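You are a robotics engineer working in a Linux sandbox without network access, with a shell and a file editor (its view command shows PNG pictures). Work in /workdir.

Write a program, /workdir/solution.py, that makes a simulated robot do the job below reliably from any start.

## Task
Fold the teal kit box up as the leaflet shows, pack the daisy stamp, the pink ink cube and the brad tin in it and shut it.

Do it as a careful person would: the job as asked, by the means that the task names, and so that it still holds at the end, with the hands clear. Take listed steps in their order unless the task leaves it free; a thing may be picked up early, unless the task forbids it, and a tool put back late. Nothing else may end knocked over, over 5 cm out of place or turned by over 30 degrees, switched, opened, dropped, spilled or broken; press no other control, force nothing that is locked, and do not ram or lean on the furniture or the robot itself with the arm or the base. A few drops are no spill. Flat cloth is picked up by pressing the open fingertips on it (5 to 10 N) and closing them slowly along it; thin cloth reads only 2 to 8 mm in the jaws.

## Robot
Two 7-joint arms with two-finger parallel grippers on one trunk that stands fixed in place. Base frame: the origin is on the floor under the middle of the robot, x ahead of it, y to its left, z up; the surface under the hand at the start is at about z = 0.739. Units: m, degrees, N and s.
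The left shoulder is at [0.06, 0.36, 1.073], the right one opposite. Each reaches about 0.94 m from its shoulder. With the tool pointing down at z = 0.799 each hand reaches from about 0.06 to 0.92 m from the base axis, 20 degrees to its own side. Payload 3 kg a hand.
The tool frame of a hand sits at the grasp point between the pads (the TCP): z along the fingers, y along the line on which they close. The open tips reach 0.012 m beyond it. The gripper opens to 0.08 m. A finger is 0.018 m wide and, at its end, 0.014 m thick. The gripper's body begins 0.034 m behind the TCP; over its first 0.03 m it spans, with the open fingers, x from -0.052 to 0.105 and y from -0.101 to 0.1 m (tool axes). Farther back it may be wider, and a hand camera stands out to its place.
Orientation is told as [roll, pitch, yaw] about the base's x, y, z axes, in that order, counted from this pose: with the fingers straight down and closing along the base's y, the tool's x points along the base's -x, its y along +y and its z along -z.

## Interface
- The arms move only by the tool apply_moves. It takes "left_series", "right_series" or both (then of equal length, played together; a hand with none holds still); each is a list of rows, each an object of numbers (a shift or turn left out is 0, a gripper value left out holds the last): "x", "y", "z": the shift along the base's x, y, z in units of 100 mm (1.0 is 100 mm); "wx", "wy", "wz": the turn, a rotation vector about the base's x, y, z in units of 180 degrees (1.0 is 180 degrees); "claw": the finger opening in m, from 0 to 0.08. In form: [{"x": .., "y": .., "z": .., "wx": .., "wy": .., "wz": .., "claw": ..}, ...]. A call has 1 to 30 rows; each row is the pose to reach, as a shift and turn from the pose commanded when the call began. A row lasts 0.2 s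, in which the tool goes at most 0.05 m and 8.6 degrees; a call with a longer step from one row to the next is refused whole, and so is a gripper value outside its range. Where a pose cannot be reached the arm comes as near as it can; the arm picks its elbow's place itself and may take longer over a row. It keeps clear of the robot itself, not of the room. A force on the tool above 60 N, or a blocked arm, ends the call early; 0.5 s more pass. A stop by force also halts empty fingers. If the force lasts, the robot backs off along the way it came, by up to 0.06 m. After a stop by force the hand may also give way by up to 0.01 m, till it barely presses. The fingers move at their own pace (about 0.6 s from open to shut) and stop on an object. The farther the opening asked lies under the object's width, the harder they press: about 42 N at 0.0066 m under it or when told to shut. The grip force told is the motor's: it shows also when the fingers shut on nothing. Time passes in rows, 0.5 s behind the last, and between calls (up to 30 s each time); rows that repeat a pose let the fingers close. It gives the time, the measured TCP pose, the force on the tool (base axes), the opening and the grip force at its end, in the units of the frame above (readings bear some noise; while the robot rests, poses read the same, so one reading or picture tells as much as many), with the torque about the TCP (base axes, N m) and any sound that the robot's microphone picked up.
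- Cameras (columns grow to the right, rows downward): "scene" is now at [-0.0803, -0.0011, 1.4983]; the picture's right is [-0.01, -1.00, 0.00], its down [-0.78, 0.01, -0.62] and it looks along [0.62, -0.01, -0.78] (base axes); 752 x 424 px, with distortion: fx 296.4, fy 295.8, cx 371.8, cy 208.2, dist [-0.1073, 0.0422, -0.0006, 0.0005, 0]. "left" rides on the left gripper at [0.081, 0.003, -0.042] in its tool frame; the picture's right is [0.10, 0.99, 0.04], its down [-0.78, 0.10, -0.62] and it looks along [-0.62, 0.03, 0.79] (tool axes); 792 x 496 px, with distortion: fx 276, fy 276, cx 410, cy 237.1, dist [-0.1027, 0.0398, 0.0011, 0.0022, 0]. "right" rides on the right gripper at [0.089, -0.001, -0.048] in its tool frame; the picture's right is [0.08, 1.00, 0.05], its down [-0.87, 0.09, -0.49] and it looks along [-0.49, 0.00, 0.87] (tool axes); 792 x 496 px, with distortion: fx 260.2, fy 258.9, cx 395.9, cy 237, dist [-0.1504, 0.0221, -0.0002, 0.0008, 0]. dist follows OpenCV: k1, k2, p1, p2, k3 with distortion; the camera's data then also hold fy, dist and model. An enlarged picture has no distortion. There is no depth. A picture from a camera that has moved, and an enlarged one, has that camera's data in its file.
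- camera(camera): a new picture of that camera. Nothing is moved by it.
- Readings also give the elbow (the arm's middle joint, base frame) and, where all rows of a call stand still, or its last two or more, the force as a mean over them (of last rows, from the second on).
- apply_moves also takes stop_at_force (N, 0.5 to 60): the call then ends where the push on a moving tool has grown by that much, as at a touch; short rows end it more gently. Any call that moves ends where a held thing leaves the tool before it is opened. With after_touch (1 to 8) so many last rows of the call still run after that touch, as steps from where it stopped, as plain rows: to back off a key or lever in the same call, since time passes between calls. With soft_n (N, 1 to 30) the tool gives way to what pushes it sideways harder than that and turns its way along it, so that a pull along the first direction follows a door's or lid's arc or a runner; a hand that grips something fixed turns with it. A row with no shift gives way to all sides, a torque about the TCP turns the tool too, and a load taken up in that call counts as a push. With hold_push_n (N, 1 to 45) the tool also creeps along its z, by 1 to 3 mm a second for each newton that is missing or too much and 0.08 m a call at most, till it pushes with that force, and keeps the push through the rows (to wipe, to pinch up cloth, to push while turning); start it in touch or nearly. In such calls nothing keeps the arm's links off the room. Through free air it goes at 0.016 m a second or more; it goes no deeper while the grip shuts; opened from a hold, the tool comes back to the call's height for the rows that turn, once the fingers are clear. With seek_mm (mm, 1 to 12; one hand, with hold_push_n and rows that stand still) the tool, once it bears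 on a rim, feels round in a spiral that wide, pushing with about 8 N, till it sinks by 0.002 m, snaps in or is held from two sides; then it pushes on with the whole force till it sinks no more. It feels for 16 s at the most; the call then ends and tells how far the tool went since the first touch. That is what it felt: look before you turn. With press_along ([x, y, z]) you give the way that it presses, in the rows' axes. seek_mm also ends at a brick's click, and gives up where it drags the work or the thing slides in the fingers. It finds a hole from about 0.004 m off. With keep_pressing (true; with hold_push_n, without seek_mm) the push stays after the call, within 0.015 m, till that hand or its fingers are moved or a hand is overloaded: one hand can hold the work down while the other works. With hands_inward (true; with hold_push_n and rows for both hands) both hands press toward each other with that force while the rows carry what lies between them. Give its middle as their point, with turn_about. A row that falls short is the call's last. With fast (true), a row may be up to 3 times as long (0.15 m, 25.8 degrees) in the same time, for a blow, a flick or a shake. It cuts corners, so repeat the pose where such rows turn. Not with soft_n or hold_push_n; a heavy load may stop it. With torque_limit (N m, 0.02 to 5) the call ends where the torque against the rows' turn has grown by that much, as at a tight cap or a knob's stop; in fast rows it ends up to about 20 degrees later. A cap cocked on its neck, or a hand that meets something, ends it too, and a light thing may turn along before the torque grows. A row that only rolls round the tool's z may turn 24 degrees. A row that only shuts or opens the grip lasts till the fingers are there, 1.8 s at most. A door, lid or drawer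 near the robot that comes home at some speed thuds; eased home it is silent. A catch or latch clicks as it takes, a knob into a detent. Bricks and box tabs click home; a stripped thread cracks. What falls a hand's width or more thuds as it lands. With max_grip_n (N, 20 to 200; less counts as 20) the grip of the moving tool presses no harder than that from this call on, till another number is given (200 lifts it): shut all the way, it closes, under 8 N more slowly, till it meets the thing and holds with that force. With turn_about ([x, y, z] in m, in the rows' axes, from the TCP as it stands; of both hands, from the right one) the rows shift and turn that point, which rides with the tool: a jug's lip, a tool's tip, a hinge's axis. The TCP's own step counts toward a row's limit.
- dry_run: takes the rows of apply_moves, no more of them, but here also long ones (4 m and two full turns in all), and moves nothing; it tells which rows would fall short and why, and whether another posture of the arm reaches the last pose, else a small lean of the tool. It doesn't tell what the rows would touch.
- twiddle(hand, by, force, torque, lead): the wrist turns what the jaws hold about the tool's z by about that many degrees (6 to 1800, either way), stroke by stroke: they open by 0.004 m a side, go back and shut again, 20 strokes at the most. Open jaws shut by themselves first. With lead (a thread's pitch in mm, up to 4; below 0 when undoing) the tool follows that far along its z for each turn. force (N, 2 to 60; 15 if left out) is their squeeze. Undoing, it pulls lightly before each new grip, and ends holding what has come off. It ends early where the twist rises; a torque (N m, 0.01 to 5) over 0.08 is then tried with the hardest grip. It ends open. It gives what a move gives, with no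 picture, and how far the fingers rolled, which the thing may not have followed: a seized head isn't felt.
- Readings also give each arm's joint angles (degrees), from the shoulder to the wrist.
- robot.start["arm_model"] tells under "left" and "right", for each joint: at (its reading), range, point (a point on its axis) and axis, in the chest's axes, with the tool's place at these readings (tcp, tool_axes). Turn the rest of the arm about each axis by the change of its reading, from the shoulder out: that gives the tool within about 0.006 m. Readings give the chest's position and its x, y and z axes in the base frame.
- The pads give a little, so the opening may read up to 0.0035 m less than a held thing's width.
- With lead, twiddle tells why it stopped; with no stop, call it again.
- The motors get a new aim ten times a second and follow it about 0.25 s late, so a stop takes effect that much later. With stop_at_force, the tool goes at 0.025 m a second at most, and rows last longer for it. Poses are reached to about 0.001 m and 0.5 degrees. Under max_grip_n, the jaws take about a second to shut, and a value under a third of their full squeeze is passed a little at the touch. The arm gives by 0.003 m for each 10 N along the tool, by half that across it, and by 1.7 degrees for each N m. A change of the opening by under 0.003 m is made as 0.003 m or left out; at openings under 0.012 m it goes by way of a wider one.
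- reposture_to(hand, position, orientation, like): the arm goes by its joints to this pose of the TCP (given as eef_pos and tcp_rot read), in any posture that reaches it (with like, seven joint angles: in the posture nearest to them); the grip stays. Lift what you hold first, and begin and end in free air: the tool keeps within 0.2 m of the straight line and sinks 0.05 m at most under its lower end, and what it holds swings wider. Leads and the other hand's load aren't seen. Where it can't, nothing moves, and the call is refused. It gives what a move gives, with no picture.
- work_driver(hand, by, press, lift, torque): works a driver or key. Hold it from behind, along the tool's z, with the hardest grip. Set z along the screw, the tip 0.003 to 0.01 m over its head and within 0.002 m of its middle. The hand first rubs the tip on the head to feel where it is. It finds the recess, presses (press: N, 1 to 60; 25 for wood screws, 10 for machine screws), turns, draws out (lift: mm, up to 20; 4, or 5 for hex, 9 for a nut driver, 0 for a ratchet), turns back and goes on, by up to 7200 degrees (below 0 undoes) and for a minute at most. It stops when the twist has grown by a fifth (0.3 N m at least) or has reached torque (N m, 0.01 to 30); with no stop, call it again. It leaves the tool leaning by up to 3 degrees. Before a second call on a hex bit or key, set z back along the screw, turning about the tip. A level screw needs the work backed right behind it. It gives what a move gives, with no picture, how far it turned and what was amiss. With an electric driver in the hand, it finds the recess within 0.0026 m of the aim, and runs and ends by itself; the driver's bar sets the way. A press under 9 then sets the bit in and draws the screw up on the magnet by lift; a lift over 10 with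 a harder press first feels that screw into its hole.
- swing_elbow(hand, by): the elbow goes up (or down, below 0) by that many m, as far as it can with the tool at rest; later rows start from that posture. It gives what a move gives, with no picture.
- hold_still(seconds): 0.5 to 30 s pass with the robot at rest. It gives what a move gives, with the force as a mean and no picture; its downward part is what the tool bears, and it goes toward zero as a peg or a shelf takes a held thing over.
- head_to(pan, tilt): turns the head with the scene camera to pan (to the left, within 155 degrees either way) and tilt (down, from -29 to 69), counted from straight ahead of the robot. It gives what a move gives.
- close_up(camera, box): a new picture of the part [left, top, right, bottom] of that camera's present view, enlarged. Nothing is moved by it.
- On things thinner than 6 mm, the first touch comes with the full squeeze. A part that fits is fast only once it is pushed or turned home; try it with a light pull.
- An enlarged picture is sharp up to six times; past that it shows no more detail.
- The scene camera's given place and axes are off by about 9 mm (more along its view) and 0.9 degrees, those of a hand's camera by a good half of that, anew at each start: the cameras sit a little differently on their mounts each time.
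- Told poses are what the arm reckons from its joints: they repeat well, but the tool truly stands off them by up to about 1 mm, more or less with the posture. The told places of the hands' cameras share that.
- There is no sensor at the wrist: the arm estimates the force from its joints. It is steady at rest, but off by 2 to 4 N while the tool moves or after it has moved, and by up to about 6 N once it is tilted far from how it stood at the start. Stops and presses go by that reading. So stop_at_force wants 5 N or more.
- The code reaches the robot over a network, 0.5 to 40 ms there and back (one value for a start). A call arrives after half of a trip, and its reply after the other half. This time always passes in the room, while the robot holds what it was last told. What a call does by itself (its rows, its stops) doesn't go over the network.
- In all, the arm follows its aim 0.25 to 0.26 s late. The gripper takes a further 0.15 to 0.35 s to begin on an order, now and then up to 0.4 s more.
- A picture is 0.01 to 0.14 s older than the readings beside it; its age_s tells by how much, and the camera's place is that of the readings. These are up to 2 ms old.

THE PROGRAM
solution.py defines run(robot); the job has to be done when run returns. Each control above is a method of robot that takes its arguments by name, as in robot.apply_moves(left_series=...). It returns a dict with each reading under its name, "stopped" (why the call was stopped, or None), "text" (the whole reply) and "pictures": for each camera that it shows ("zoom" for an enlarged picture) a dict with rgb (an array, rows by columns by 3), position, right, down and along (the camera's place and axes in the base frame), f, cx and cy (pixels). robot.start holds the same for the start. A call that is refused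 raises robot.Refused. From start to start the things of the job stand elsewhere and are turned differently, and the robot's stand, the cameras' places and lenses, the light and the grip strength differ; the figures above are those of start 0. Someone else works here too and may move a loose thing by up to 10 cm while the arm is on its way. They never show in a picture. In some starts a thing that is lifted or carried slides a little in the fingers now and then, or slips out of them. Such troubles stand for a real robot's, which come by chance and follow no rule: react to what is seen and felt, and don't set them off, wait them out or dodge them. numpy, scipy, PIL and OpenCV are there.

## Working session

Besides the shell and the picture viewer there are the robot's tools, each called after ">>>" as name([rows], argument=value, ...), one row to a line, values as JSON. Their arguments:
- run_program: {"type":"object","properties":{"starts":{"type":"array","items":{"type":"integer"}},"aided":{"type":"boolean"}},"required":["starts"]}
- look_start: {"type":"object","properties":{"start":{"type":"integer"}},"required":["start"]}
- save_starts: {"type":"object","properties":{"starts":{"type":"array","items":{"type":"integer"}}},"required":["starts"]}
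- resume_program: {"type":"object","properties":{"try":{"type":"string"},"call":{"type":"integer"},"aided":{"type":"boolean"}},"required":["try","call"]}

Start 0 reads:
clock: 0.0
left_eef_pos: [0.6213, 0.2623, 1.0631]
left_tcp_rot: [0.0, 0.0, 0.0]
left_ft_force: [0.0, 0.0, 0.0]
left_torque: [0.0, 0.0, 0.0]
left_finger_gap: 0.0801
left_grip_force: 0.1
left_joint angles: [6.9, 4.2, 3.0, 114.5, -0.2, 61.3, 10.1]
left_elbow: [0.164, 0.3429, 1.3819]
right_eef_pos: [0.5369, -0.3051, 1.0442]
right_tcp_rot: [0.0, 0.0, 0.0]
right_ft_force: [0.0, 0.0, 0.0]
right_torque: [0.0, 0.0, 0.0]
right_finger_gap: 0.0801
right_grip_force: 0.0
right_joint angles: [2.7, -9.7, 3.8, 133.9, 0.8, 55.9, 6.0]
right_elbow: [0.087, -0.353, 1.3979]
chest position: [-0.0001, 0.0001, 1.0729]
chest axes: [[1.0, 0.0, 0.0], [0.0, 1.0, 0.0], [0.0, 0.0, 1.0]]
head pan, tilt: [-0.8, 51.4]
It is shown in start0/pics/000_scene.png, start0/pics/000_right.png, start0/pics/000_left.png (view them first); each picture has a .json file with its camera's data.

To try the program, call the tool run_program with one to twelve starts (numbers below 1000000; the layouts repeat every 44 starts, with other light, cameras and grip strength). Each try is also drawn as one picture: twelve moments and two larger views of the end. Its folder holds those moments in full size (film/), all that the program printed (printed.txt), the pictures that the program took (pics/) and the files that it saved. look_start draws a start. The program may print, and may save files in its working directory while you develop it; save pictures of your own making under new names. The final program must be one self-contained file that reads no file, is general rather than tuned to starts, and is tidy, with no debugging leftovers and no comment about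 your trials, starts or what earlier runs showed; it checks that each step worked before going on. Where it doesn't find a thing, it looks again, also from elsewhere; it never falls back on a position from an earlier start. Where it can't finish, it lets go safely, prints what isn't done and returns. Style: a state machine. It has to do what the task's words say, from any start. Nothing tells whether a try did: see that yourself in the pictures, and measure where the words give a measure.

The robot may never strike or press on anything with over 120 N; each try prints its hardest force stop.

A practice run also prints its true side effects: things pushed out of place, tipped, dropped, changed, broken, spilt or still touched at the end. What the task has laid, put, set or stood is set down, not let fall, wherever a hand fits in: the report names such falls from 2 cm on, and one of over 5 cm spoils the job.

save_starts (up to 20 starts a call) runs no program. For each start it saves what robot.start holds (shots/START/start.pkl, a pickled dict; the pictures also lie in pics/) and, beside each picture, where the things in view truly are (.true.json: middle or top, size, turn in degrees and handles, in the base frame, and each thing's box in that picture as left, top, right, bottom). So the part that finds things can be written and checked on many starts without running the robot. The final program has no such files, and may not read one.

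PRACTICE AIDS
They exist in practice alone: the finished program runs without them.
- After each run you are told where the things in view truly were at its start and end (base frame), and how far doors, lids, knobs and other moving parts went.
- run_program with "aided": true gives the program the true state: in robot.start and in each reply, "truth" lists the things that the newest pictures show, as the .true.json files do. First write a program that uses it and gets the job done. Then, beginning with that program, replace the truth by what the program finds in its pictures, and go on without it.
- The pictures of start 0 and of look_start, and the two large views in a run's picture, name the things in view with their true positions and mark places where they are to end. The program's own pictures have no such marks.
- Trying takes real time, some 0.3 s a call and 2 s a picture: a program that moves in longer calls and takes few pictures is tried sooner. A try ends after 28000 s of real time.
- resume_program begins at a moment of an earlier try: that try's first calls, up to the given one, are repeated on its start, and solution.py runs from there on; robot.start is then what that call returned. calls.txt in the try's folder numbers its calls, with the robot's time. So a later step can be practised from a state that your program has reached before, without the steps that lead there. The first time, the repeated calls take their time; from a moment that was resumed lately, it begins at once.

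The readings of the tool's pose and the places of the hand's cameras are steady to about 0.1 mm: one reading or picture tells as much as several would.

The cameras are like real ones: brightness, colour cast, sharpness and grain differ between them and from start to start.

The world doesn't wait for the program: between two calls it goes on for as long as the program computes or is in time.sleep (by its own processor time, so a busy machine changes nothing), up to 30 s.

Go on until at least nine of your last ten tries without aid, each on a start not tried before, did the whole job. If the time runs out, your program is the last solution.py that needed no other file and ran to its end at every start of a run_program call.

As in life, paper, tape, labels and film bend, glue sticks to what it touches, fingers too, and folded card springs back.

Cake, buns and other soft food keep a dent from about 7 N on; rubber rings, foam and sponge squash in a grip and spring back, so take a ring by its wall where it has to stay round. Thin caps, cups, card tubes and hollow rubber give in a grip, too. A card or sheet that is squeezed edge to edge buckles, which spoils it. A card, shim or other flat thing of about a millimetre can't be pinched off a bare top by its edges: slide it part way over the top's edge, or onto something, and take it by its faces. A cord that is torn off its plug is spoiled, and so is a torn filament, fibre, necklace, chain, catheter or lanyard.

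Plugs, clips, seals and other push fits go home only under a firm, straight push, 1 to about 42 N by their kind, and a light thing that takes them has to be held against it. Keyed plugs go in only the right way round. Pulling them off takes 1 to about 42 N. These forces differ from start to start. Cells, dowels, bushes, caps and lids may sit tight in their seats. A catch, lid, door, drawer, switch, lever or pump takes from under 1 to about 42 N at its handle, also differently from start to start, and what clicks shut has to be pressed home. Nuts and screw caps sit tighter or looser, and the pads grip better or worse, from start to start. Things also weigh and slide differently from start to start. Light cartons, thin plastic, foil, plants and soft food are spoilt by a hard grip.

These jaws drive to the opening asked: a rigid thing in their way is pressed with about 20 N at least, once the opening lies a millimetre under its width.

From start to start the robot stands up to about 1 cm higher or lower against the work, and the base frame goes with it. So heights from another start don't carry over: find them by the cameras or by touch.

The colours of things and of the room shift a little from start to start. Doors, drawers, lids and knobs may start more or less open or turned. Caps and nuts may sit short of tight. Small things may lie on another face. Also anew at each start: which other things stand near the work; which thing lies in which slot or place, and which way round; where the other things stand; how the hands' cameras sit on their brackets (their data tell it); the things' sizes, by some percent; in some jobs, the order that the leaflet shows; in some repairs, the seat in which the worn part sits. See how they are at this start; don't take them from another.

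```bash
cd /workdir && ls -laR . | head -50 && cat start0/pics/*.json; nproc; free -g; python3 -V
```

```text
.:
total 16
drwxr-xr-x  4 agent agent 4096 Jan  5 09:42 .
drwxr-xr-x 22 root  root  4096 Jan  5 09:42 ..
drwxr-xr-x  2 agent agent 4096 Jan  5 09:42 pics
drwxr-xr-x  3 agent agent 4096 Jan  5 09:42 start0

./pics:
total 8
drwxr-xr-x 2 agent agent 4096 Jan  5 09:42 .
drwxr-xr-x 4 agent agent 4096 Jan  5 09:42 ..

./start0:
total 12
drwxr-xr-x 3 agent agent 4096 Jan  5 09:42 .
drwxr-xr-x 4 agent agent 4096 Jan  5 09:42 ..
drwxr-xr-x 2 agent agent 4096 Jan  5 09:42 pics

./start0/pics:
total 1452
drwxr-xr-x 2 agent agent   4096 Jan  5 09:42 .
drwxr-xr-x 3 agent agent   4096 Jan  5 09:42 ..
-rw-r--r-- 1 agent agent    276 Jan  1  1970 000_left.json
-rw-r--r-- 1 agent agent 426778 Jan  1  1970 000_left.png
-rw-r--r-- 1 agent agent    278 Jan  1  1970 000_right.json
-rw-r--r-- 1 agent agent 555503 Jan  1  1970 000_right.png
-rw-r--r-- 1 agent agent    280 Jan  1  1970 000_scene.json
-rw-r--r-- 1 agent agent 476283 Jan  1  1970 000_scene.png
{"position": [0.5407, 0.2655, 1.1044], "right": [-0.0984, 0.9943, -0.0414], "down": [0.7801, 0.1029, 0.6172], "along": [0.618, 0.0285, -0.7857], "f": 276.0, "cx": 410.0, "cy": 237.1, "fy": 276.0, "dist": [-0.1027, 0.0398, 0.0011, 0.0022, 0], "model": "radial", "age_s": 0.119}{"position": [0.4483, -0.3053, 1.0916], "right": [-0.0785, 0.9958, -0.0466], "down": [0.8692, 0.0913, 0.4859], "along": [0.4881, -0.0024, -0.8728], "f": 260.2, "cx": 395.9, "cy": 237.0, "fy": 258.9, "dist": [-0.1504, 0.0221, -0.0002, 0.0008, 0], "model": "radial", "age_s": 0.1}{"position": [-0.0803, -0.0011, 1.4983], "right": [-0.0137, -0.9999, 0.0], "down": [-0.7812, 0.0107, -0.6241], "along": [0.6241, -0.0086, -0.7813], "f": 296.4, "cx": 371.8, "cy": 208.2, "fy":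 295.8, "dist": [-0.1073, 0.0422, -0.0006, 0.0005, 0], "model": "radial", "age_s": 0.113}2
               total        used        free      shared  buff/cache   available
Mem:               3           0           3           0           0           3
Swap:              0           0           0
Python 3.13.15
```

View /workdir/start0/pics/000_scene.png

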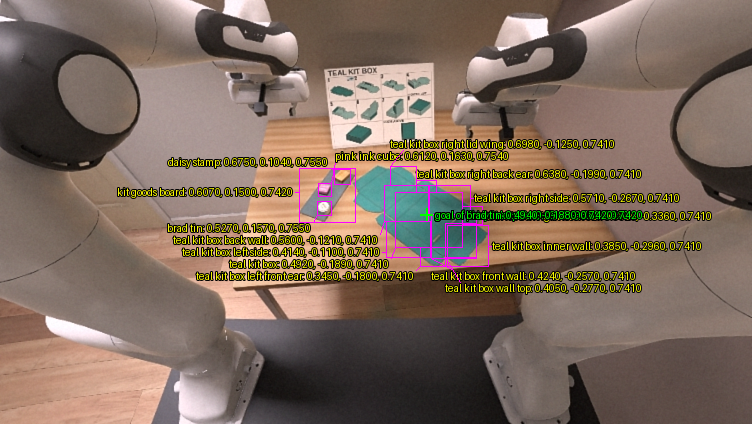

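View /workdir/start0/pics/000_right.png

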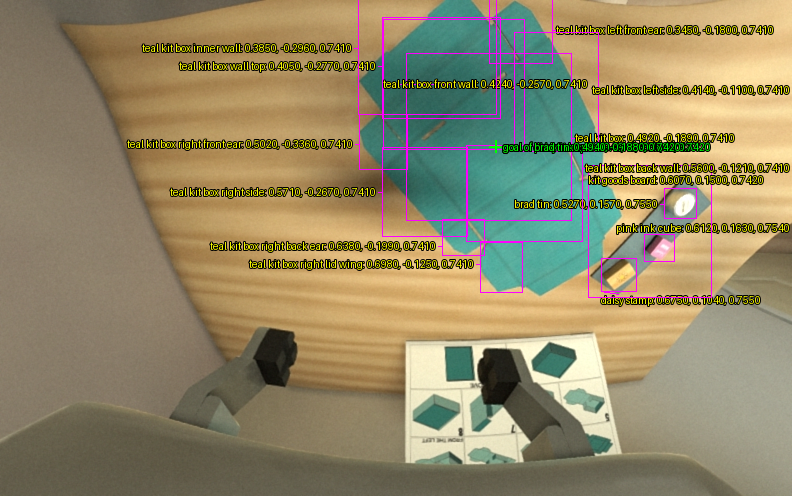

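View /workdir/start0/pics/000_left.png

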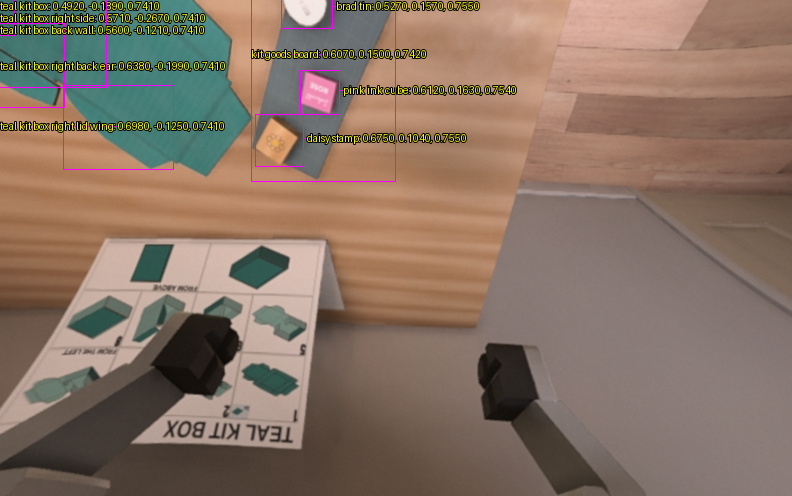

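>>> save_starts(starts=[0,1,2,3,4,5,6,7,8,9,10,11,12,13,14,15,16,17,18,19])

```text
shots/0: start.pkl, pics/000_scene.true.json, pics/000_right.true.json, pics/000_left.true.json
shots/1: start.pkl, pics/000_scene.true.json, pics/000_right.true.json, pics/000_left.true.json
shots/2: start.pkl, pics/000_scene.true.json, pics/000_right.true.json, pics/000_left.true.json
shots/3: start.pkl, pics/000_scene.true.json, pics/000_right.true.json, pics/000_left.true.json
shots/4: start.pkl, pics/000_scene.true.json, pics/000_right.true.json, pics/000_left.true.json
shots/5: start.pkl, pics/000_scene.true.json, pics/000_right.true.json, pics/000_left.true.json
shots/6: start.pkl, pics/000_scene.true.json, pics/000_right.true.json, pics/000_left.true.json
shots/7: start.pkl, pics/000_scene.true.json, pics/000_right.true.json, pics/000_left.true.json
shots/8: start.pkl, pics/000_scene.true.json, pics/000_right.true.json, pics/000_left.true.json
shots/9: start.pkl, pics/000_scene.true.json, pics/000_right.true.json, pics/000_left.true.json
shots/10: start.pkl, pics/000_scene.true.json, pics/000_right.true.json, pics/000_left.true.json
shots/11: start.pkl, pics/000_scene.true.json, pics/000_right.true.json, pics/000_left.true.json
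shots/12: start.pkl, pics/000_scene.true.json, pics/000_right.true.json, pics/000_left.true.json
shots/13: start.pkl, pics/000_scene.true.json, pics/000_right.true.json, pics/000_left.true.json
shots/14: start.pkl, pics/000_scene.true.json, pics/000_right.true.json, pics/000_left.true.json
shots/15: start.pkl, pics/000_scene.true.json, pics/000_right.true.json, pics/000_left.true.json
shots/16: start.pkl, pics/000_scene.true.json, pics/000_right.true.json, pics/000_left.true.json
shots/17: start.pkl, pics/000_scene.true.json, pics/000_right.true.json, pics/000_left.true.json
shots/18: start.pkl, pics/000_scene.true.json, pics/000_right.true.json, pics/000_left.true.json
shots/19: start.pkl, pics/000_scene.true.json, pics/000_right.true.json, pics/000_left.true.json
```

```bash
cd /workdir && ls -R shots/0 && cat shots/0/pics/000_scene.true.json && python3 -c "
import pickle
d=pickle.load(open('shots/0/start.pkl','rb'))
for k,v in d.items():
    if k=='pictures':
        for c,p in v.items(): print(c,{a:(b if a!='rgb' else b.shape) for a,b in p.items()})
    else: print(k,v)
"
```

```text
shots/0:
pics
start.pkl

shots/0/pics:
000_left.json
000_left.png
000_left.true.json
000_right.json
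000_right.png
000_right.true.json
000_scene.json
000_scene.png
000_scene.true.json
{"time_s": 0.0, "things": [{"name": "teal kit box", "centre": [0.492, -0.189, 0.741], "size": [0.173, 0.143, 0.003], "yaw": -45.0, "tilt": 0, "foot_top_z": [0.739, 0.742], "box": [395, 192, 462, 247]}, {"name": "daisy stamp", "centre": [0.675, 0.104, 0.755], "size": [0.05, 0.038, 0.02], "yaw": -36.0, "tilt": 0, "foot_top_z": [0.745, 0.765], "box": [334, 169, 350, 184]}, {"name": "teal kit box inside", "top": [0.494, -0.188, 0.742], "size": [0.146, 0.106], "yaw": -45.0}, {"name": "pink ink cube", "centre": [0.612, 0.163, 0.754], "size": [0.035, 0.035, 0.019], "yaw": -105.0, "tilt": 0, "foot_top_z": [0.745, 0.764], "box": [318, 183, 331, 196]}, {"name": "brad tin", "centre": [0.527, 0.157, 0.755], "size": [0.043, 0.043, 0.02], "yaw": -147.0, "tilt": 0, "foot_top_z": [0.745, 0.765], "box": [317, 201, 331, 215]}, {"name": "teal kit box right front ear", "centre": [0.502, -0.336, 0.741], "handles": [[0.483, -0.349, 0.741]], "moves": "turns", "axis": [-0.71, 0.71, 0.0], "pivot": [0.523, -0.316, 0.741], "now": -0.0, "shut_open": [90.0, 0.0], "box": [462, 206, 482, 224]}, {"name": "teal kit box right side", "centre": [0.571, -0.267, 0.741], "moves": "turns", "axis": [-0.71, -0.71, 0.0], "pivot": [0.554, -0.25, 0.741], "now": 0.0, "shut_open": [90.0, 0.0], "box": [429, 185, 470, 214]}, {"name": "teal kit box front wall", "centre": [0.424, -0.257, 0.741], "moves": "turns", "axis": [-0.71, 0.71, 0.0], "pivot": [0.442, -0.24, 0.741], "now": -0.0, "shut_open": [90.0, 0.0], "box": [431, 214, 476, 258]}, {"name": "teal kit box wall top", "centre": [0.405, -0.277, 0.741], "moves": "turns", "axis": [-0.71, 0.71, 0.0], "pivot": [0.407, -0.274, 0.741], "now": -0.0, "shut_open": [90.0, 0.0], "box": [445, 223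, 476, 257]}, {"name": "teal kit box right back ear", "centre": [0.638, -0.199, 0.741], "handles": [[0.65, -0.181, 0.741]], "moves": "turns", "axis": [0.71, -0.71, 0.0], "pivot": [0.62, -0.219, 0.741], "now": 0.0, "shut_open": [90.0, 0.0], "box": [416, 180, 436, 192]}, {"name": "teal kit box inner wall", "centre": [0.385, -0.296, 0.741], "handles": [[0.374, -0.308, 0.741]], "moves": "turns", "axis": [-0.71, 0.71, 0.0], "pivot": [0.402, -0.279, 0.741], "now": -0.0, "shut_open": [90.0, 0.0], "box": [447, 225, 488, 266]}, {"name": "kit goods board", "centre": [0.607, 0.15, 0.742], "size": [0.097, 0.233, 0.006], "yaw": -114.0, "tilt": 0, "foot_top_z": [0.739, 0.745], "box": [299, 168, 355, 222]}, {"name": "teal kit box back wall", "centre": [0.56, -0.121, 0.741], "moves": "turns", "axis": [0.71, -0.71, 0.0], "pivot": [0.543, -0.138, 0.741], "now": -0.0, "shut_open": [90.0, 0.0], "box": [384, 185, 428, 221]}, {"name": "teal kit box left front ear", "centre": [0.345, -0.18, 0.741], "handles": [[0.336, -0.203, 0.741]], "moves": "turns", "axis": [-0.71, 0.71, 0.0], "pivot": [0.365, -0.158, 0.741], "now": -0.0, "shut_open": [90.0, 0.0], "box": [420, 247, 445, 266]}, {"name": "teal kit box left side", "centre": [0.414, -0.11, 0.741], "moves": "turns", "axis": [0.71, 0.71, 0.0], "pivot": [0.431, -0.128, 0.741], "now": -0.0, "shut_open": [90.0, 0.0], "box": [386, 221, 430, 257]}, {"name": "teal kit box right lid wing", "centre": [0.698, -0.125, 0.741], "handles": [[0.716, -0.127, 0.741]], "moves": "turns", "axis": [-0.71, -0.71, 0.0], "pivot": [0.683, -0.114, 0.741], "now": 0.0, "shut_open": [90.0, 0.0], "box": [390, 166, 416, 185]}]}stopped None
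text clock: 0.0
left_eef_pos: [0.6213, 0.2623, 1.0631]
left_tcp_rot: [0.0, 0.0, 0.0]
left_ft_force: [0.0, 0.0, 0.0]
left_torque: [0.0, 0.0, 0.0]
left_finger_gap: 0.0801
left_grip_force: 0.1
left_joint angles: [6.9, 4.2, 3.0, 114.5, -0.2, 61.3, 10.1]
left_elbow: [0.164, 0.3429, 1.3819]
right_eef_pos: [0.5369, -0.3051, 1.0442]
right_tcp_rot: [0.0, 0.0, 0.0]
right_ft_force: [0.0, 0.0, 0.0]
right_torque: [0.0, 0.0, 0.0]
right_finger_gap: 0.0801
right_grip_force: 0.0
right_joint angles: [2.7, -9.7, 3.8, 133.9, 0.8, 55.9, 6.0]
right_elbow: [0.087, -0.353, 1.3979]
chest position: [-0.0001, 0.0001, 1.0729]
chest axes: [[1.0, 0.0, 0.0], [0.0, 1.0, 0.0], [0.0, 0.0, 1.0]]
head pan, tilt: [-0.8, 51.4]
clock 0.0
left_eef_pos [0.6213, 0.2623, 1.0631]
left_tcp_rot [0.0, 0.0, 0.0]
left_ft_force [0.0, 0.0, 0.0]
left_torque [0.0, 0.0, 0.0]
left_finger_gap 0.0801
left_grip_force 0.1
left_joint angles [6.9, 4.2, 3.0, 114.5, -0.2, 61.3, 10.1]
left_elbow [0.164, 0.3429, 1.3819]
right_eef_pos [0.5369, -0.3051, 1.0442]
right_tcp_rot [0.0, 0.0, 0.0]
right_ft_force [0.0, 0.0, 0.0]
right_torque [0.0, 0.0, 0.0]
right_finger_gap 0.0801
right_grip_force 0.0
right_joint angles [2.7, -9.7, 3.8, 133.9, 0.8, 55.9, 6.0]
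right_elbow [0.087, -0.353, 1.3979]
chest position [-0.0001, 0.0001, 1.0729]
chest axes [[1.0, 0.0, 0.0], [0.0, 1.0, 0.0], [0.0, 0.0, 1.0]]
head pan, tilt [-0.8, 51.4]
scene {'position': array([-8.0300e-02, -1.1000e-03,  1.4983e+00]), 'right': array([-0.0137, -0.9999,  0.    ]), 'down': array([-0.7812,  0.0107, -0.6241]), 'along': array([ 0.6241, -0.0086, -0.7813]), 'f': 296.4, 'cx': 371.8, 'cy': 208.2, 'fy': 295.8, 'dist': array([-0.1073,  0.0422, -0.0006,  0.0005,  0.    ]), 'model': 'radial', 'age_s': 0.113, 'rgb': (424, 752, 3)}
right {'position': array([ 0.4483, -0.3053,  1.0916]), 'right': array([-0.0785,  0.9958, -0.0466]), 'down': array([0.8692, 0.0913, 0.4859]), 'along': array([ 0.4881, -0.0024, -0.8728]), 'f': 260.2, 'cx': 395.9, 'cy': 237.0, 'fy': 258.9, 'dist': array([-0.1504,  0.0221, -0.0002,  0.0008,  0.    ]), 'model': 'radial', 'age_s': 0.1, 'rgb': (496, 792, 3)}
left {'position': array([0.5407, 0.2655, 1.1044]), 'right': array([-0.0984,  0.9943, -0.0414]), 'down': array([0.7801, 0.1029, 0.6172]), 'along': array([ 0.618 ,  0.0285, -0.7857]), 'f': 276.0, 'cx': 410.0, 'cy': 237.1, 'fy': 276.0, 'dist': array([-0.1027,  0.0398,  0.0011,  0.0022,  0.    ]), 'model': 'radial', 'age_s': 0.119, 'rgb': (496, 792, 3)}
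arm_model {'left': {'at': [6.92, 4.18, 3.02, 114.51, -0.24, 61.33, 10.1], 'range': [[-164.0, 164.0], [-99.0, 99.0], [-164.0, 164.0], [6.0, 174.0], [-164.0, 164.0], [-33.0, 179.0], [-209.0, 119.0]], 'point': [[0.06, 0.36, 0.0], [0.06, 0.36, 0.0], [0.0829, 0.3572, 0.3152], [0.1639, 0.343, 0.3092], [0.5347, 0.2776, 0.1972], [0.5347, 0.2776, 0.1972], [0.6213, 0.2623, 0.0902]], 'axis': [[0.0, 0.0, -1.0], [0.1204, 0.9927, 0.0], [-0.0724, 0.0088, -0.9973], [0.1725, 0.985, -0.0038], [-0.8638, 0.1531, 0.48], [0.1745, 0.9847, -0.0002], [0.0003, 0.0001, 1.0]], 'slides': [False, False, False, False, False, False, False], 'tcp': [0.6213, 0.2623, -0.0098], 'tool_axes': [[-1.0, -0.0009, 0.0003], [-0.0009, 1.0, -0.0001], [-0.0003, -0.0001, -1.0]]}, 'right': {'at': [2.67, -9.73, 3.79, 133.85, 0.79, 55.86, 6.0], 'range': [[-164.0, 164.0], [-99.0, 99.0], [-164.0, 164.0], [6.0, 174.0], [-164.0, 164.0], [-33.0, 179.0], [-209.0, 119.0]], 'point': [[0.06, -0.36, 0.0], [0.06, -0.36, 0.0], [0.0067, -0.3625, 0.3115], [0.0875, -0.3533, 0.3254], [0.4495, -0.3143, 0.1781], [0.4495, -0.3143, 0.1781], [0.537, -0.3051, 0.0711]], 'axis': [[0.0, 0.0, 1.0], [-0.0465, 0.9989, 0.0], [-0.1688, -0.0079, 0.9856], [-0.1115, 0.9937, -0.0112], [0.8232, 0.0861, -0.5612], [-0.1038, 0.9946, 0.0002], [0.0, 0.0002, -1.0]], 'slides': [False, False, False, False, False, False, False], 'tcp': [0.537, -0.3051, -0.0289], 'tool_axes': [[-1.0, 0.0007, 0.0], [0.0007, 1.0, 0.0002], [0.0, 0.0002, -1.0]]}}
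```

>>> save_starts(starts=[20,21,22,23,24,25,26,27,28,29,30,31,32,33,34,35,36,37,38,39])

```text
shots/20: start.pkl, pics/000_scene.true.json, pics/000_right.true.json, pics/000_left.true.json
shots/21: start.pkl, pics/000_scene.true.json, pics/000_right.true.json, pics/000_left.true.json
shots/22: start.pkl, pics/000_scene.true.json, pics/000_right.true.json, pics/000_left.true.json
shots/23: start.pkl, pics/000_scene.true.json, pics/000_right.true.json, pics/000_left.true.json
shots/24: start.pkl, pics/000_scene.true.json, pics/000_right.true.json, pics/000_left.true.json
shots/25: start.pkl, pics/000_scene.true.json, pics/000_right.true.json, pics/000_left.true.json
shots/26: start.pkl, pics/000_scene.true.json, pics/000_right.true.json, pics/000_left.true.json
shots/27: start.pkl, pics/000_scene.true.json, pics/000_right.true.json, pics/000_left.true.json
shots/28: start.pkl, pics/000_scene.true.json, pics/000_right.true.json, pics/000_left.true.json
shots/29: start.pkl, pics/000_scene.true.json, pics/000_right.true.json, pics/000_left.true.json
shots/30: start.pkl, pics/000_scene.true.json, pics/000_right.true.json, pics/000_left.true.json
shots/31: start.pkl, pics/000_scene.true.json, pics/000_right.true.json, pics/000_left.true.json
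shots/32: start.pkl, pics/000_scene.true.json, pics/000_right.true.json, pics/000_left.true.json
shots/33: start.pkl, pics/000_scene.true.json, pics/000_right.true.json, pics/000_left.true.json
shots/34: start.pkl, pics/000_scene.true.json, pics/000_right.true.json, pics/000_left.true.json
shots/35: start.pkl, pics/000_scene.true.json, pics/000_right.true.json, pics/000_left.true.json
shots/36: start.pkl, pics/000_scene.true.json, pics/000_right.true.json, pics/000_left.true.json
shots/37: start.pkl, pics/000_scene.true.json, pics/000_right.true.json, pics/000_left.true.json
shots/38: start.pkl, pics/000_scene.true.json, pics/000_right.true.json, pics/000_left.true.json
shots/39: start.pkl, pics/000_scene.true.json, pics/000_right.true.json, pics/000_left.true.json
```

```bash
cd /workdir && cat > /tmp/sum.py <<'E'
import json,glob,pickle
from PIL import Image
names=set()
for s in range(40):
    T={}
    for c in ['scene','left','right']:
        for t in json.load(open(f'shots/{s}/pics/000_{c}.true.json'))['things']: T[t['name']]=t
    names|=set(T)
    b=T.get('teal kit box')
    print(s,b['centre'],b['size'],b['yaw'],T['teal kit box inside']['size'],'board',T['kit goods board']['centre'][:2],T['kit goods board']['yaw'],[ (n[:3],T[n]['size']) for n in ['daisy stamp','pink ink cube','brad tin'] if n in T],[n for n in T if not n.startswith('teal') and n not in ['daisy stamp','pink ink cube','brad tin','kit goods board']])
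print(names)
for k in range(2):
    im=Image.new('RGB',(4*450,5*300))
    for i in range(20):
        s=k*20+i
        d=pickle.load(open(f'shots/{s}/start.pkl','rb'))
        a=Image.fromarray(d['pictures']['scene']['rgb']).crop((180,40,570,300)).resize((450,300))
        im.paste(a,((i%4)*450,(i//4)*300))
    im.save(f'/tmp/m{k}.png')
E
python3 /tmp/sum.py
```

```text
0 [0.492, -0.189, 0.741] [0.173, 0.143, 0.003] -45.0 [0.146, 0.106] board [0.607, 0.15] -114.0 [('dai', [0.05, 0.038, 0.02]), ('pin', [0.035, 0.035, 0.019]), ('bra', [0.043, 0.043, 0.02])] []
1 [0.563, -0.174, 0.743] [0.173, 0.143, 0.003] -166.0 [0.146, 0.106] board [0.653, 0.083] 72.0 [('dai', [0.05, 0.038, 0.02]), ('pin', [0.038, 0.038, 0.02]), ('bra', [0.044, 0.044, 0.018])] []
2 [0.532, -0.173, 0.741] [0.173, 0.143, 0.003] 151.0 [0.146, 0.106] board [0.601, 0.195] -62.0 [('dai', [0.05, 0.038, 0.02]), ('pin', [0.033, 0.033, 0.02]), ('bra', [0.043, 0.043, 0.02])] []
3 [0.408, -0.039, 0.736] [0.173, 0.143, 0.003] -101.0 [0.146, 0.106] board [0.417, 0.187] -80.0 [('dai', [0.05, 0.038, 0.02]), ('pin', [0.037, 0.037, 0.02]), ('bra', [0.047, 0.047, 0.018])] ['kit box leaflet']
4 [0.521, -0.162, 0.739] [0.173, 0.143, 0.003] -99.0 [0.146, 0.106] board [0.556, 0.14] 64.0 [('dai', [0.05, 0.038, 0.02]), ('pin', [0.033, 0.033, 0.02]), ('bra', [0.042, 0.042, 0.018])] []
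5 [0.531, -0.117, 0.743] [0.173, 0.143, 0.003] 149.0 [0.146, 0.106] board [0.474, 0.158] 89.0 [('dai', [0.05, 0.038, 0.02]), ('pin', [0.035, 0.035, 0.019]), ('bra', [0.048, 0.048, 0.019])] []
6 [0.476, -0.118, 0.74] [0.173, 0.143, 0.003] -67.0 [0.146, 0.106] board [0.434, 0.147] 41.0 [('dai', [0.05, 0.038, 0.02]), ('pin', [0.037, 0.037, 0.021]), ('bra', [0.043, 0.043, 0.018])] []Traceback (most recent call last):
  File "/tmp/sum.py", line 10, in <module>
    print(s,b['centre'],b['size'],b['yaw'],T['teal kit box inside']['size'],'board',T['kit goods board']['centre'][:2],T['kit goods board']['yaw'],[ (n[:3],T[n]['size']) for n in ['daisy stamp','pink ink cube','brad tin'] if n in T],[n for n in T if not n.startswith('teal') and n not in ['daisy stamp','pink ink cube','brad tin','kit goods board']])
                                                                                    ~^^^^^^^^^^^^^^^^^^^
KeyError: 'kit goods board'
```

View /tmp/m0.png

```text
The path /tmp/m0.png does not exist. Please provide a valid path.
```

```bash
cd /workdir && cat > /tmp/sum.py <<'E'
import json,glob,pickle
from PIL import Image
names=set()
for s in range(40):
    T={}
    for c in ['scene','left','right']:
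        for t in json.load(open(f'shots/{s}/pics/000_{c}.true.json'))['things']: T[t['name']]=t
    names|=set(T)
    b=T.get('teal kit box',{})
    B=T.get('kit goods board',{})
    print(s,b.get('centre'),b.get('size'),b.get('yaw'),'board',B.get('centre'),B.get('yaw'),[ (n[:3],T[n]['size'][1:]) for n in ['daisy stamp','pink ink cube','brad tin'] if n in T],[n for n in T if not n.startswith('teal') and n not in ['daisy stamp','pink ink cube','brad tin','kit goods board']])
print(names)
for k in range(2):
    im=Image.new('RGB',(4*450,5*300))
    for i in range(20):
        s=k*20+i
        d=pickle.load(open(f'shots/{s}/start.pkl','rb'))
        a=Image.fromarray(d['pictures']['scene']['rgb']).crop((180,40,570,300)).resize((450,300))
        im.paste(a,((i%4)*450,(i//4)*300))
    im.save(f'/tmp/m{k}.png')
E
python3 /tmp/sum.py
```

```text
0 [0.492, -0.189, 0.741] [0.173, 0.143, 0.003] -45.0 board [0.607, 0.15, 0.742] -114.0 [('dai', [0.038, 0.02]), ('pin', [0.035, 0.019]), ('bra', [0.043, 0.02])] []
1 [0.563, -0.174, 0.743] [0.173, 0.143, 0.003] -166.0 board [0.653, 0.083, 0.745] 72.0 [('dai', [0.038, 0.02]), ('pin', [0.038, 0.02]), ('bra', [0.044, 0.018])] []
2 [0.532, -0.173, 0.741] [0.173, 0.143, 0.003] 151.0 board [0.601, 0.195, 0.743] -62.0 [('dai', [0.038, 0.02]), ('pin', [0.033, 0.02]), ('bra', [0.043, 0.02])] []
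3 [0.408, -0.039, 0.736] [0.173, 0.143, 0.003] -101.0 board [0.417, 0.187, 0.737] -80.0 [('dai', [0.038, 0.02]), ('pin', [0.037, 0.02]), ('bra', [0.047, 0.018])] ['kit box leaflet']
4 [0.521, -0.162, 0.739] [0.173, 0.143, 0.003] -99.0 board [0.556, 0.14, 0.741] 64.0 [('dai', [0.038, 0.02]), ('pin', [0.033, 0.02]), ('bra', [0.042, 0.018])] []
5 [0.531, -0.117, 0.743] [0.173, 0.143, 0.003] 149.0 board [0.474, 0.158, 0.744] 89.0 [('dai', [0.038, 0.02]), ('pin', [0.035, 0.019]), ('bra', [0.048, 0.019])] []
6 [0.476, -0.118, 0.74] [0.173, 0.143, 0.003] -67.0 board [0.434, 0.147, 0.742] 41.0 [('dai', [0.038, 0.02]), ('pin', [0.037, 0.021]), ('bra', [0.043, 0.018])] []
7 [0.415, 0.017, 0.736] [0.173, 0.143, 0.003] -105.0 board None None [('dai', [0.038, 0.02]), ('pin', [0.033, 0.019]), ('bra', [0.043, 0.018])] []
8 [0.539, -0.234, 0.735] [0.173, 0.143, 0.003] 162.0 board [0.614, 0.141, 0.736] -37.0 [('dai', [0.038, 0.02]), ('pin', [0.033, 0.021]), ('bra', [0.048, 0.019])] []
9 [0.539, -0.224, 0.734] [0.173, 0.143, 0.003] 132.0 board [0.545, 0.131, 0.735] 4.0 [('dai', [0.038, 0.02]), ('pin', [0.033, 0.021]), ('bra', [0.047, 0.02])] []
10 [0.599, -0.232, 0.741] [0.173, 0.143, 0.003] -157.0 board [0.601, 0.146, 0.742] 134.0 [('dai', [0.038, 0.02]), ('pin', [0.034, 0.02]), ('bra', [0.041, 0.018])] []
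11 [0.538, -0.148, 0.732] [0.173, 0.143, 0.003] -153.0 board [0.708, 0.096, 0.734] -161.0 [('dai', [0.038, 0.02]), ('pin', [0.038, 0.02]), ('bra', [0.043, 0.019])] []
12 [0.464, -0.176, 0.746] [0.173, 0.143, 0.003] -70.0 board None None [('dai', [0.038, 0.02]), ('pin', [0.038, 0.02]), ('bra', [0.047, 0.019])] []
13 [0.458, -0.205, 0.748] [0.173, 0.143, 0.003] -173.0 board [0.598, 0.072, 0.75] -4.0 [('dai', [0.038, 0.02]), ('pin', [0.034, 0.021]), ('bra', [0.044, 0.018])] []
14 [0.408, -0.086, 0.732] [0.173, 0.143, 0.003] -111.0 board [0.566, 0.104, 0.733] -134.0 [('dai', [0.038, 0.02]), ('pin', [0.037, 0.019]), ('bra', [0.044, 0.019])] []
15 [0.429, -0.118, 0.744] [0.173, 0.143, 0.003] 162.0 board [0.438, 0.184, 0.746] -123.0 [('dai', [0.038, 0.02]), ('pin', [0.033, 0.021]), ('bra', [0.045, 0.018])] ['kit box leaflet']
16 [0.525, -0.2, 0.749] [0.173, 0.143, 0.003] 107.0 board None None [('dai', [0.038, 0.02]), ('pin', [0.033, 0.019]), ('bra', [0.043, 0.019])] []
17 [0.505, -0.032, 0.751] [0.173, 0.143, 0.003] -88.0 board [0.423, 0.299, 0.752] 165.0 [('dai', [0.038, 0.02]), ('pin', [0.035, 0.022]), ('bra', [0.046, 0.019])] []
18 [0.525, -0.168, 0.749] [0.173, 0.143, 0.003] -126.0 board [0.501, 0.146, 0.75] 108.0 [('dai', [0.038, 0.02]), ('pin', [0.035, 0.021]), ('bra', [0.042, 0.018])] []
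19 [0.412, -0.114, 0.749] [0.173, 0.143, 0.003] -124.0 board None None [('dai', [0.038, 0.02]), ('pin', [0.036, 0.019]), ('bra', [0.048, 0.018])] []
20 [0.524, -0.199, 0.737] [0.173, 0.143, 0.003] 171.0 board [0.572, 0.151, 0.739] -174.0 [('dai', [0.038, 0.02]), ('pin', [0.036, 0.019]), ('bra', [0.044, 0.018])] []
21 [0.561, -0.183, 0.749] [0.173, 0.143, 0.003] 88.0 board [0.468, 0.12, 0.75] 176.0 [('dai', [0.038, 0.02]), ('pin', [0.037, 0.02]), ('bra', [0.042, 0.02])] []
22 [0.445, -0.274, 0.742] [0.173, 0.143, 0.003] 172.0 board [0.358, 0.0, 0.743] 76.0 [('dai', [0.038, 0.02]), ('pin', [0.036, 0.019]), ('bra', [0.046, 0.018])] []
23 [0.552, -0.218, 0.747] [0.173, 0.143, 0.003] 148.0 board [0.424, 0.047, 0.748] -127.0 [('dai', [0.038, 0.02]), ('pin', [0.033, 0.019]), ('bra', [0.044, 0.019])] []
24 [0.484, -0.031, 0.746] [0.173, 0.143, 0.003] 180.0 board [0.528, 0.29, 0.747] 9.0 [('dai', [0.038, 0.02]), ('pin', [0.036, 0.019]), ('bra', [0.048, 0.018])] []
25 [0.447, -0.078, 0.746] [0.173, 0.143, 0.003] -58.0 board None None [('dai', [0.038, 0.02]), ('pin', [0.033, 0.02]), ('bra', [0.047, 0.02])] []
26 [0.556, -0.122, 0.751] [0.173, 0.143, 0.003] -168.0 board [0.563, 0.183, 0.752] -35.0 [('dai', [0.038, 0.02]), ('pin', [0.035, 0.02]), ('bra', [0.043, 0.018])] []
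27 [0.574, -0.098, 0.745] [0.173, 0.143, 0.003] 159.0 board [0.539, 0.183, 0.747] -106.0 [('dai', [0.038, 0.02]), ('pin', [0.035, 0.021]), ('bra', [0.048, 0.019])] []
28 [0.455, -0.224, 0.737] [0.173, 0.143, 0.003] 171.0 board [0.475, 0.04, 0.738] -115.0 [('dai', [0.038, 0.02]), ('pin', [0.033, 0.02]), ('bra', [0.046, 0.018])] []
29 [0.413, -0.197, 0.74] [0.173, 0.143, 0.003] -95.0 board [0.398, 0.104, 0.741] 90.0 [('dai', [0.038, 0.02]), ('pin', [0.035, 0.019]), ('bra', [0.043, 0.02])] []
30 [0.496, -0.241, 0.75] [0.173, 0.143, 0.003] -79.0 board [0.581, 0.044, 0.751] 82.0 [('dai', [0.038, 0.02]), ('pin', [0.034, 0.02]), ('bra', [0.041, 0.019])] []
31 [0.473, -0.14, 0.732] [0.173, 0.143, 0.003] -119.0 board [0.642, 0.189, 0.734] -122.0 [('dai', [0.038, 0.02]), ('pin', [0.036, 0.021]), ('bra', [0.044, 0.018])] []
32 [0.611, -0.184, 0.739] [0.173, 0.143, 0.003] -89.0 board [0.73, 0.121, 0.74] 139.0 [('dai', [0.038, 0.02]), ('pin', [0.035, 0.019]), ('bra', [0.045, 0.02])] []
33 [0.53, -0.273, 0.736] [0.173, 0.143, 0.003] 128.0 board [0.588, 0.022, 0.738] 83.0 [('dai', [0.038, 0.02]), ('pin', [0.037, 0.019]), ('bra', [0.042, 0.019])] []
34 [0.533, -0.119, 0.751] [0.173, 0.143, 0.003] 178.0 board [0.487, 0.148, 0.752] 114.0 [('dai', [0.038, 0.02]), ('pin', [0.036, 0.02]), ('bra', [0.042, 0.019])] ['kit box leaflet']
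35 [0.596, -0.132, 0.751] [0.173, 0.143, 0.003] -167.0 board None None [('dai', [0.038, 0.02]), ('pin', [0.037, 0.021]), ('bra', [0.048, 0.02])] []
36 [0.596, -0.191, 0.741] [0.173, 0.143, 0.003] -175.0 board None None [('dai', [0.038, 0.02]), ('pin', [0.035, 0.019]), ('bra', [0.044, 0.019])] []
37 [0.39, -0.068, 0.733] [0.173, 0.143, 0.003] -150.0 board [0.427, 0.239, 0.734] -39.0 [('dai', [0.038, 0.02]), ('pin', [0.034, 0.02]), ('bra', [0.047, 0.018])] []
38 [0.435, -0.191, 0.745] [0.173, 0.143, 0.003] -76.0 board [0.538, 0.147, 0.747] -152.0 [('dai', [0.038, 0.02]), ('pin', [0.036, 0.02]), ('bra', [0.048, 0.02])] []
39 [0.417, -0.126, 0.747] [0.173, 0.143, 0.003] -176.0 board [0.558, 0.152, 0.749] 56.0 [('dai', [0.038, 0.02]), ('pin', [0.037, 0.019]), ('bra', [0.043, 0.018])] ['kit box leaflet']
{'daisy stamp', 'teal kit box inside', 'teal kit box left back ear', 'teal kit box back wall', 'teal kit box', 'teal kit box right front ear', 'teal kit box right back ear', 'teal kit box inner wall', 'kit goods board', 'teal kit box lid flap', 'teal kit box wall top', 'brad tin', 'teal kit box left lid wing', 'teal kit box lid', 'teal kit box front wall', 'teal kit box right lid wing', 'kit box leaflet', 'pink ink cube', 'teal kit box left side', 'teal kit box left front ear', 'teal kit box right side'}
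```

View /tmp/m0.png

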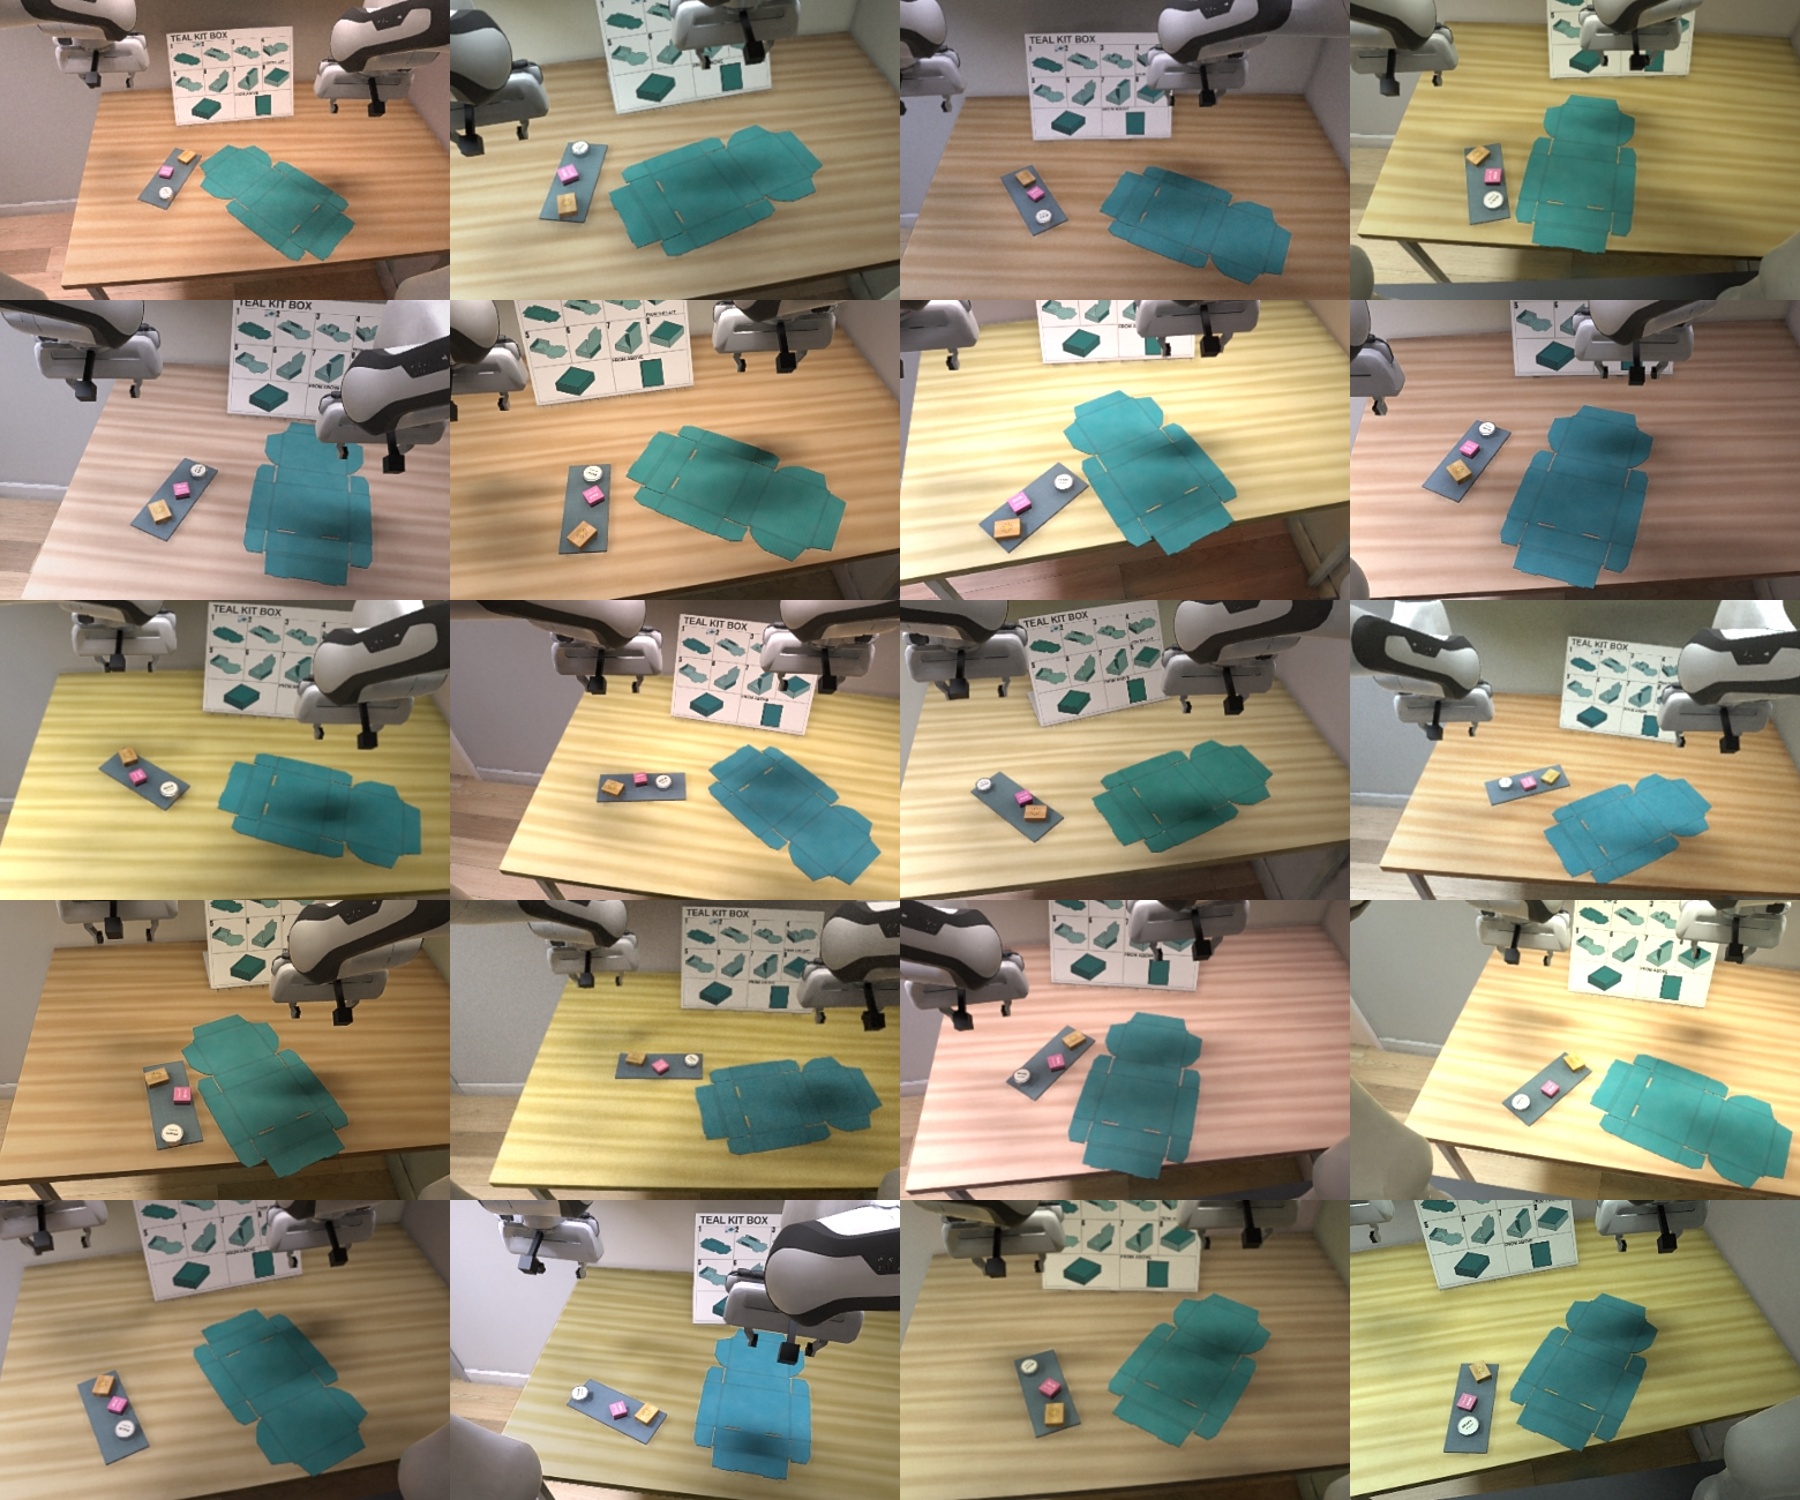

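```bash
cd /workdir && cat > solution.py <<'E'
import numpy as np, json
from PIL import Image
def run(robot):
    print(robot.start.keys())
    print([m for m in dir(robot) if not m.startswith('_')])
    r=robot.close_up(camera='scene',box=[318,58,440,152])
    print(r.keys(), r['text'])
    for k,p in r['pictures'].items(): print(k,{a:(b if a!='rgb' else b.shape) for a,b in p.items()})
    r=robot.close_up(camera='scene',box=[320,70,385,125])
    r=robot.close_up(camera='scene',box=[375,68,440,123])
    r=robot.close_up(camera='scene',box=[345,160,500,270])
    r=robot.close_up(camera='right',box=[340,0,640,300])
    print(json.dumps(r.get('truth')))
    r=robot.apply_moves(right_series=[{'y':0.3*i,'x':0.1*i} for i in range(1,6)])
    print(r.keys(), r['text'], r['pictures'].keys())
    print(json.dumps(r.get('truth')))
    r=robot.hold_still(seconds=0.5)
    print(r.keys(), r['text'], r['pictures'].keys())
    print(json.dumps(r.get('truth')))
    r=robot.dry_run(right_series=[{'y':0.3,'wz':0.9},{'x':6}])
    print(r.keys(), r['text'])
E
```

```text
(no output)
```

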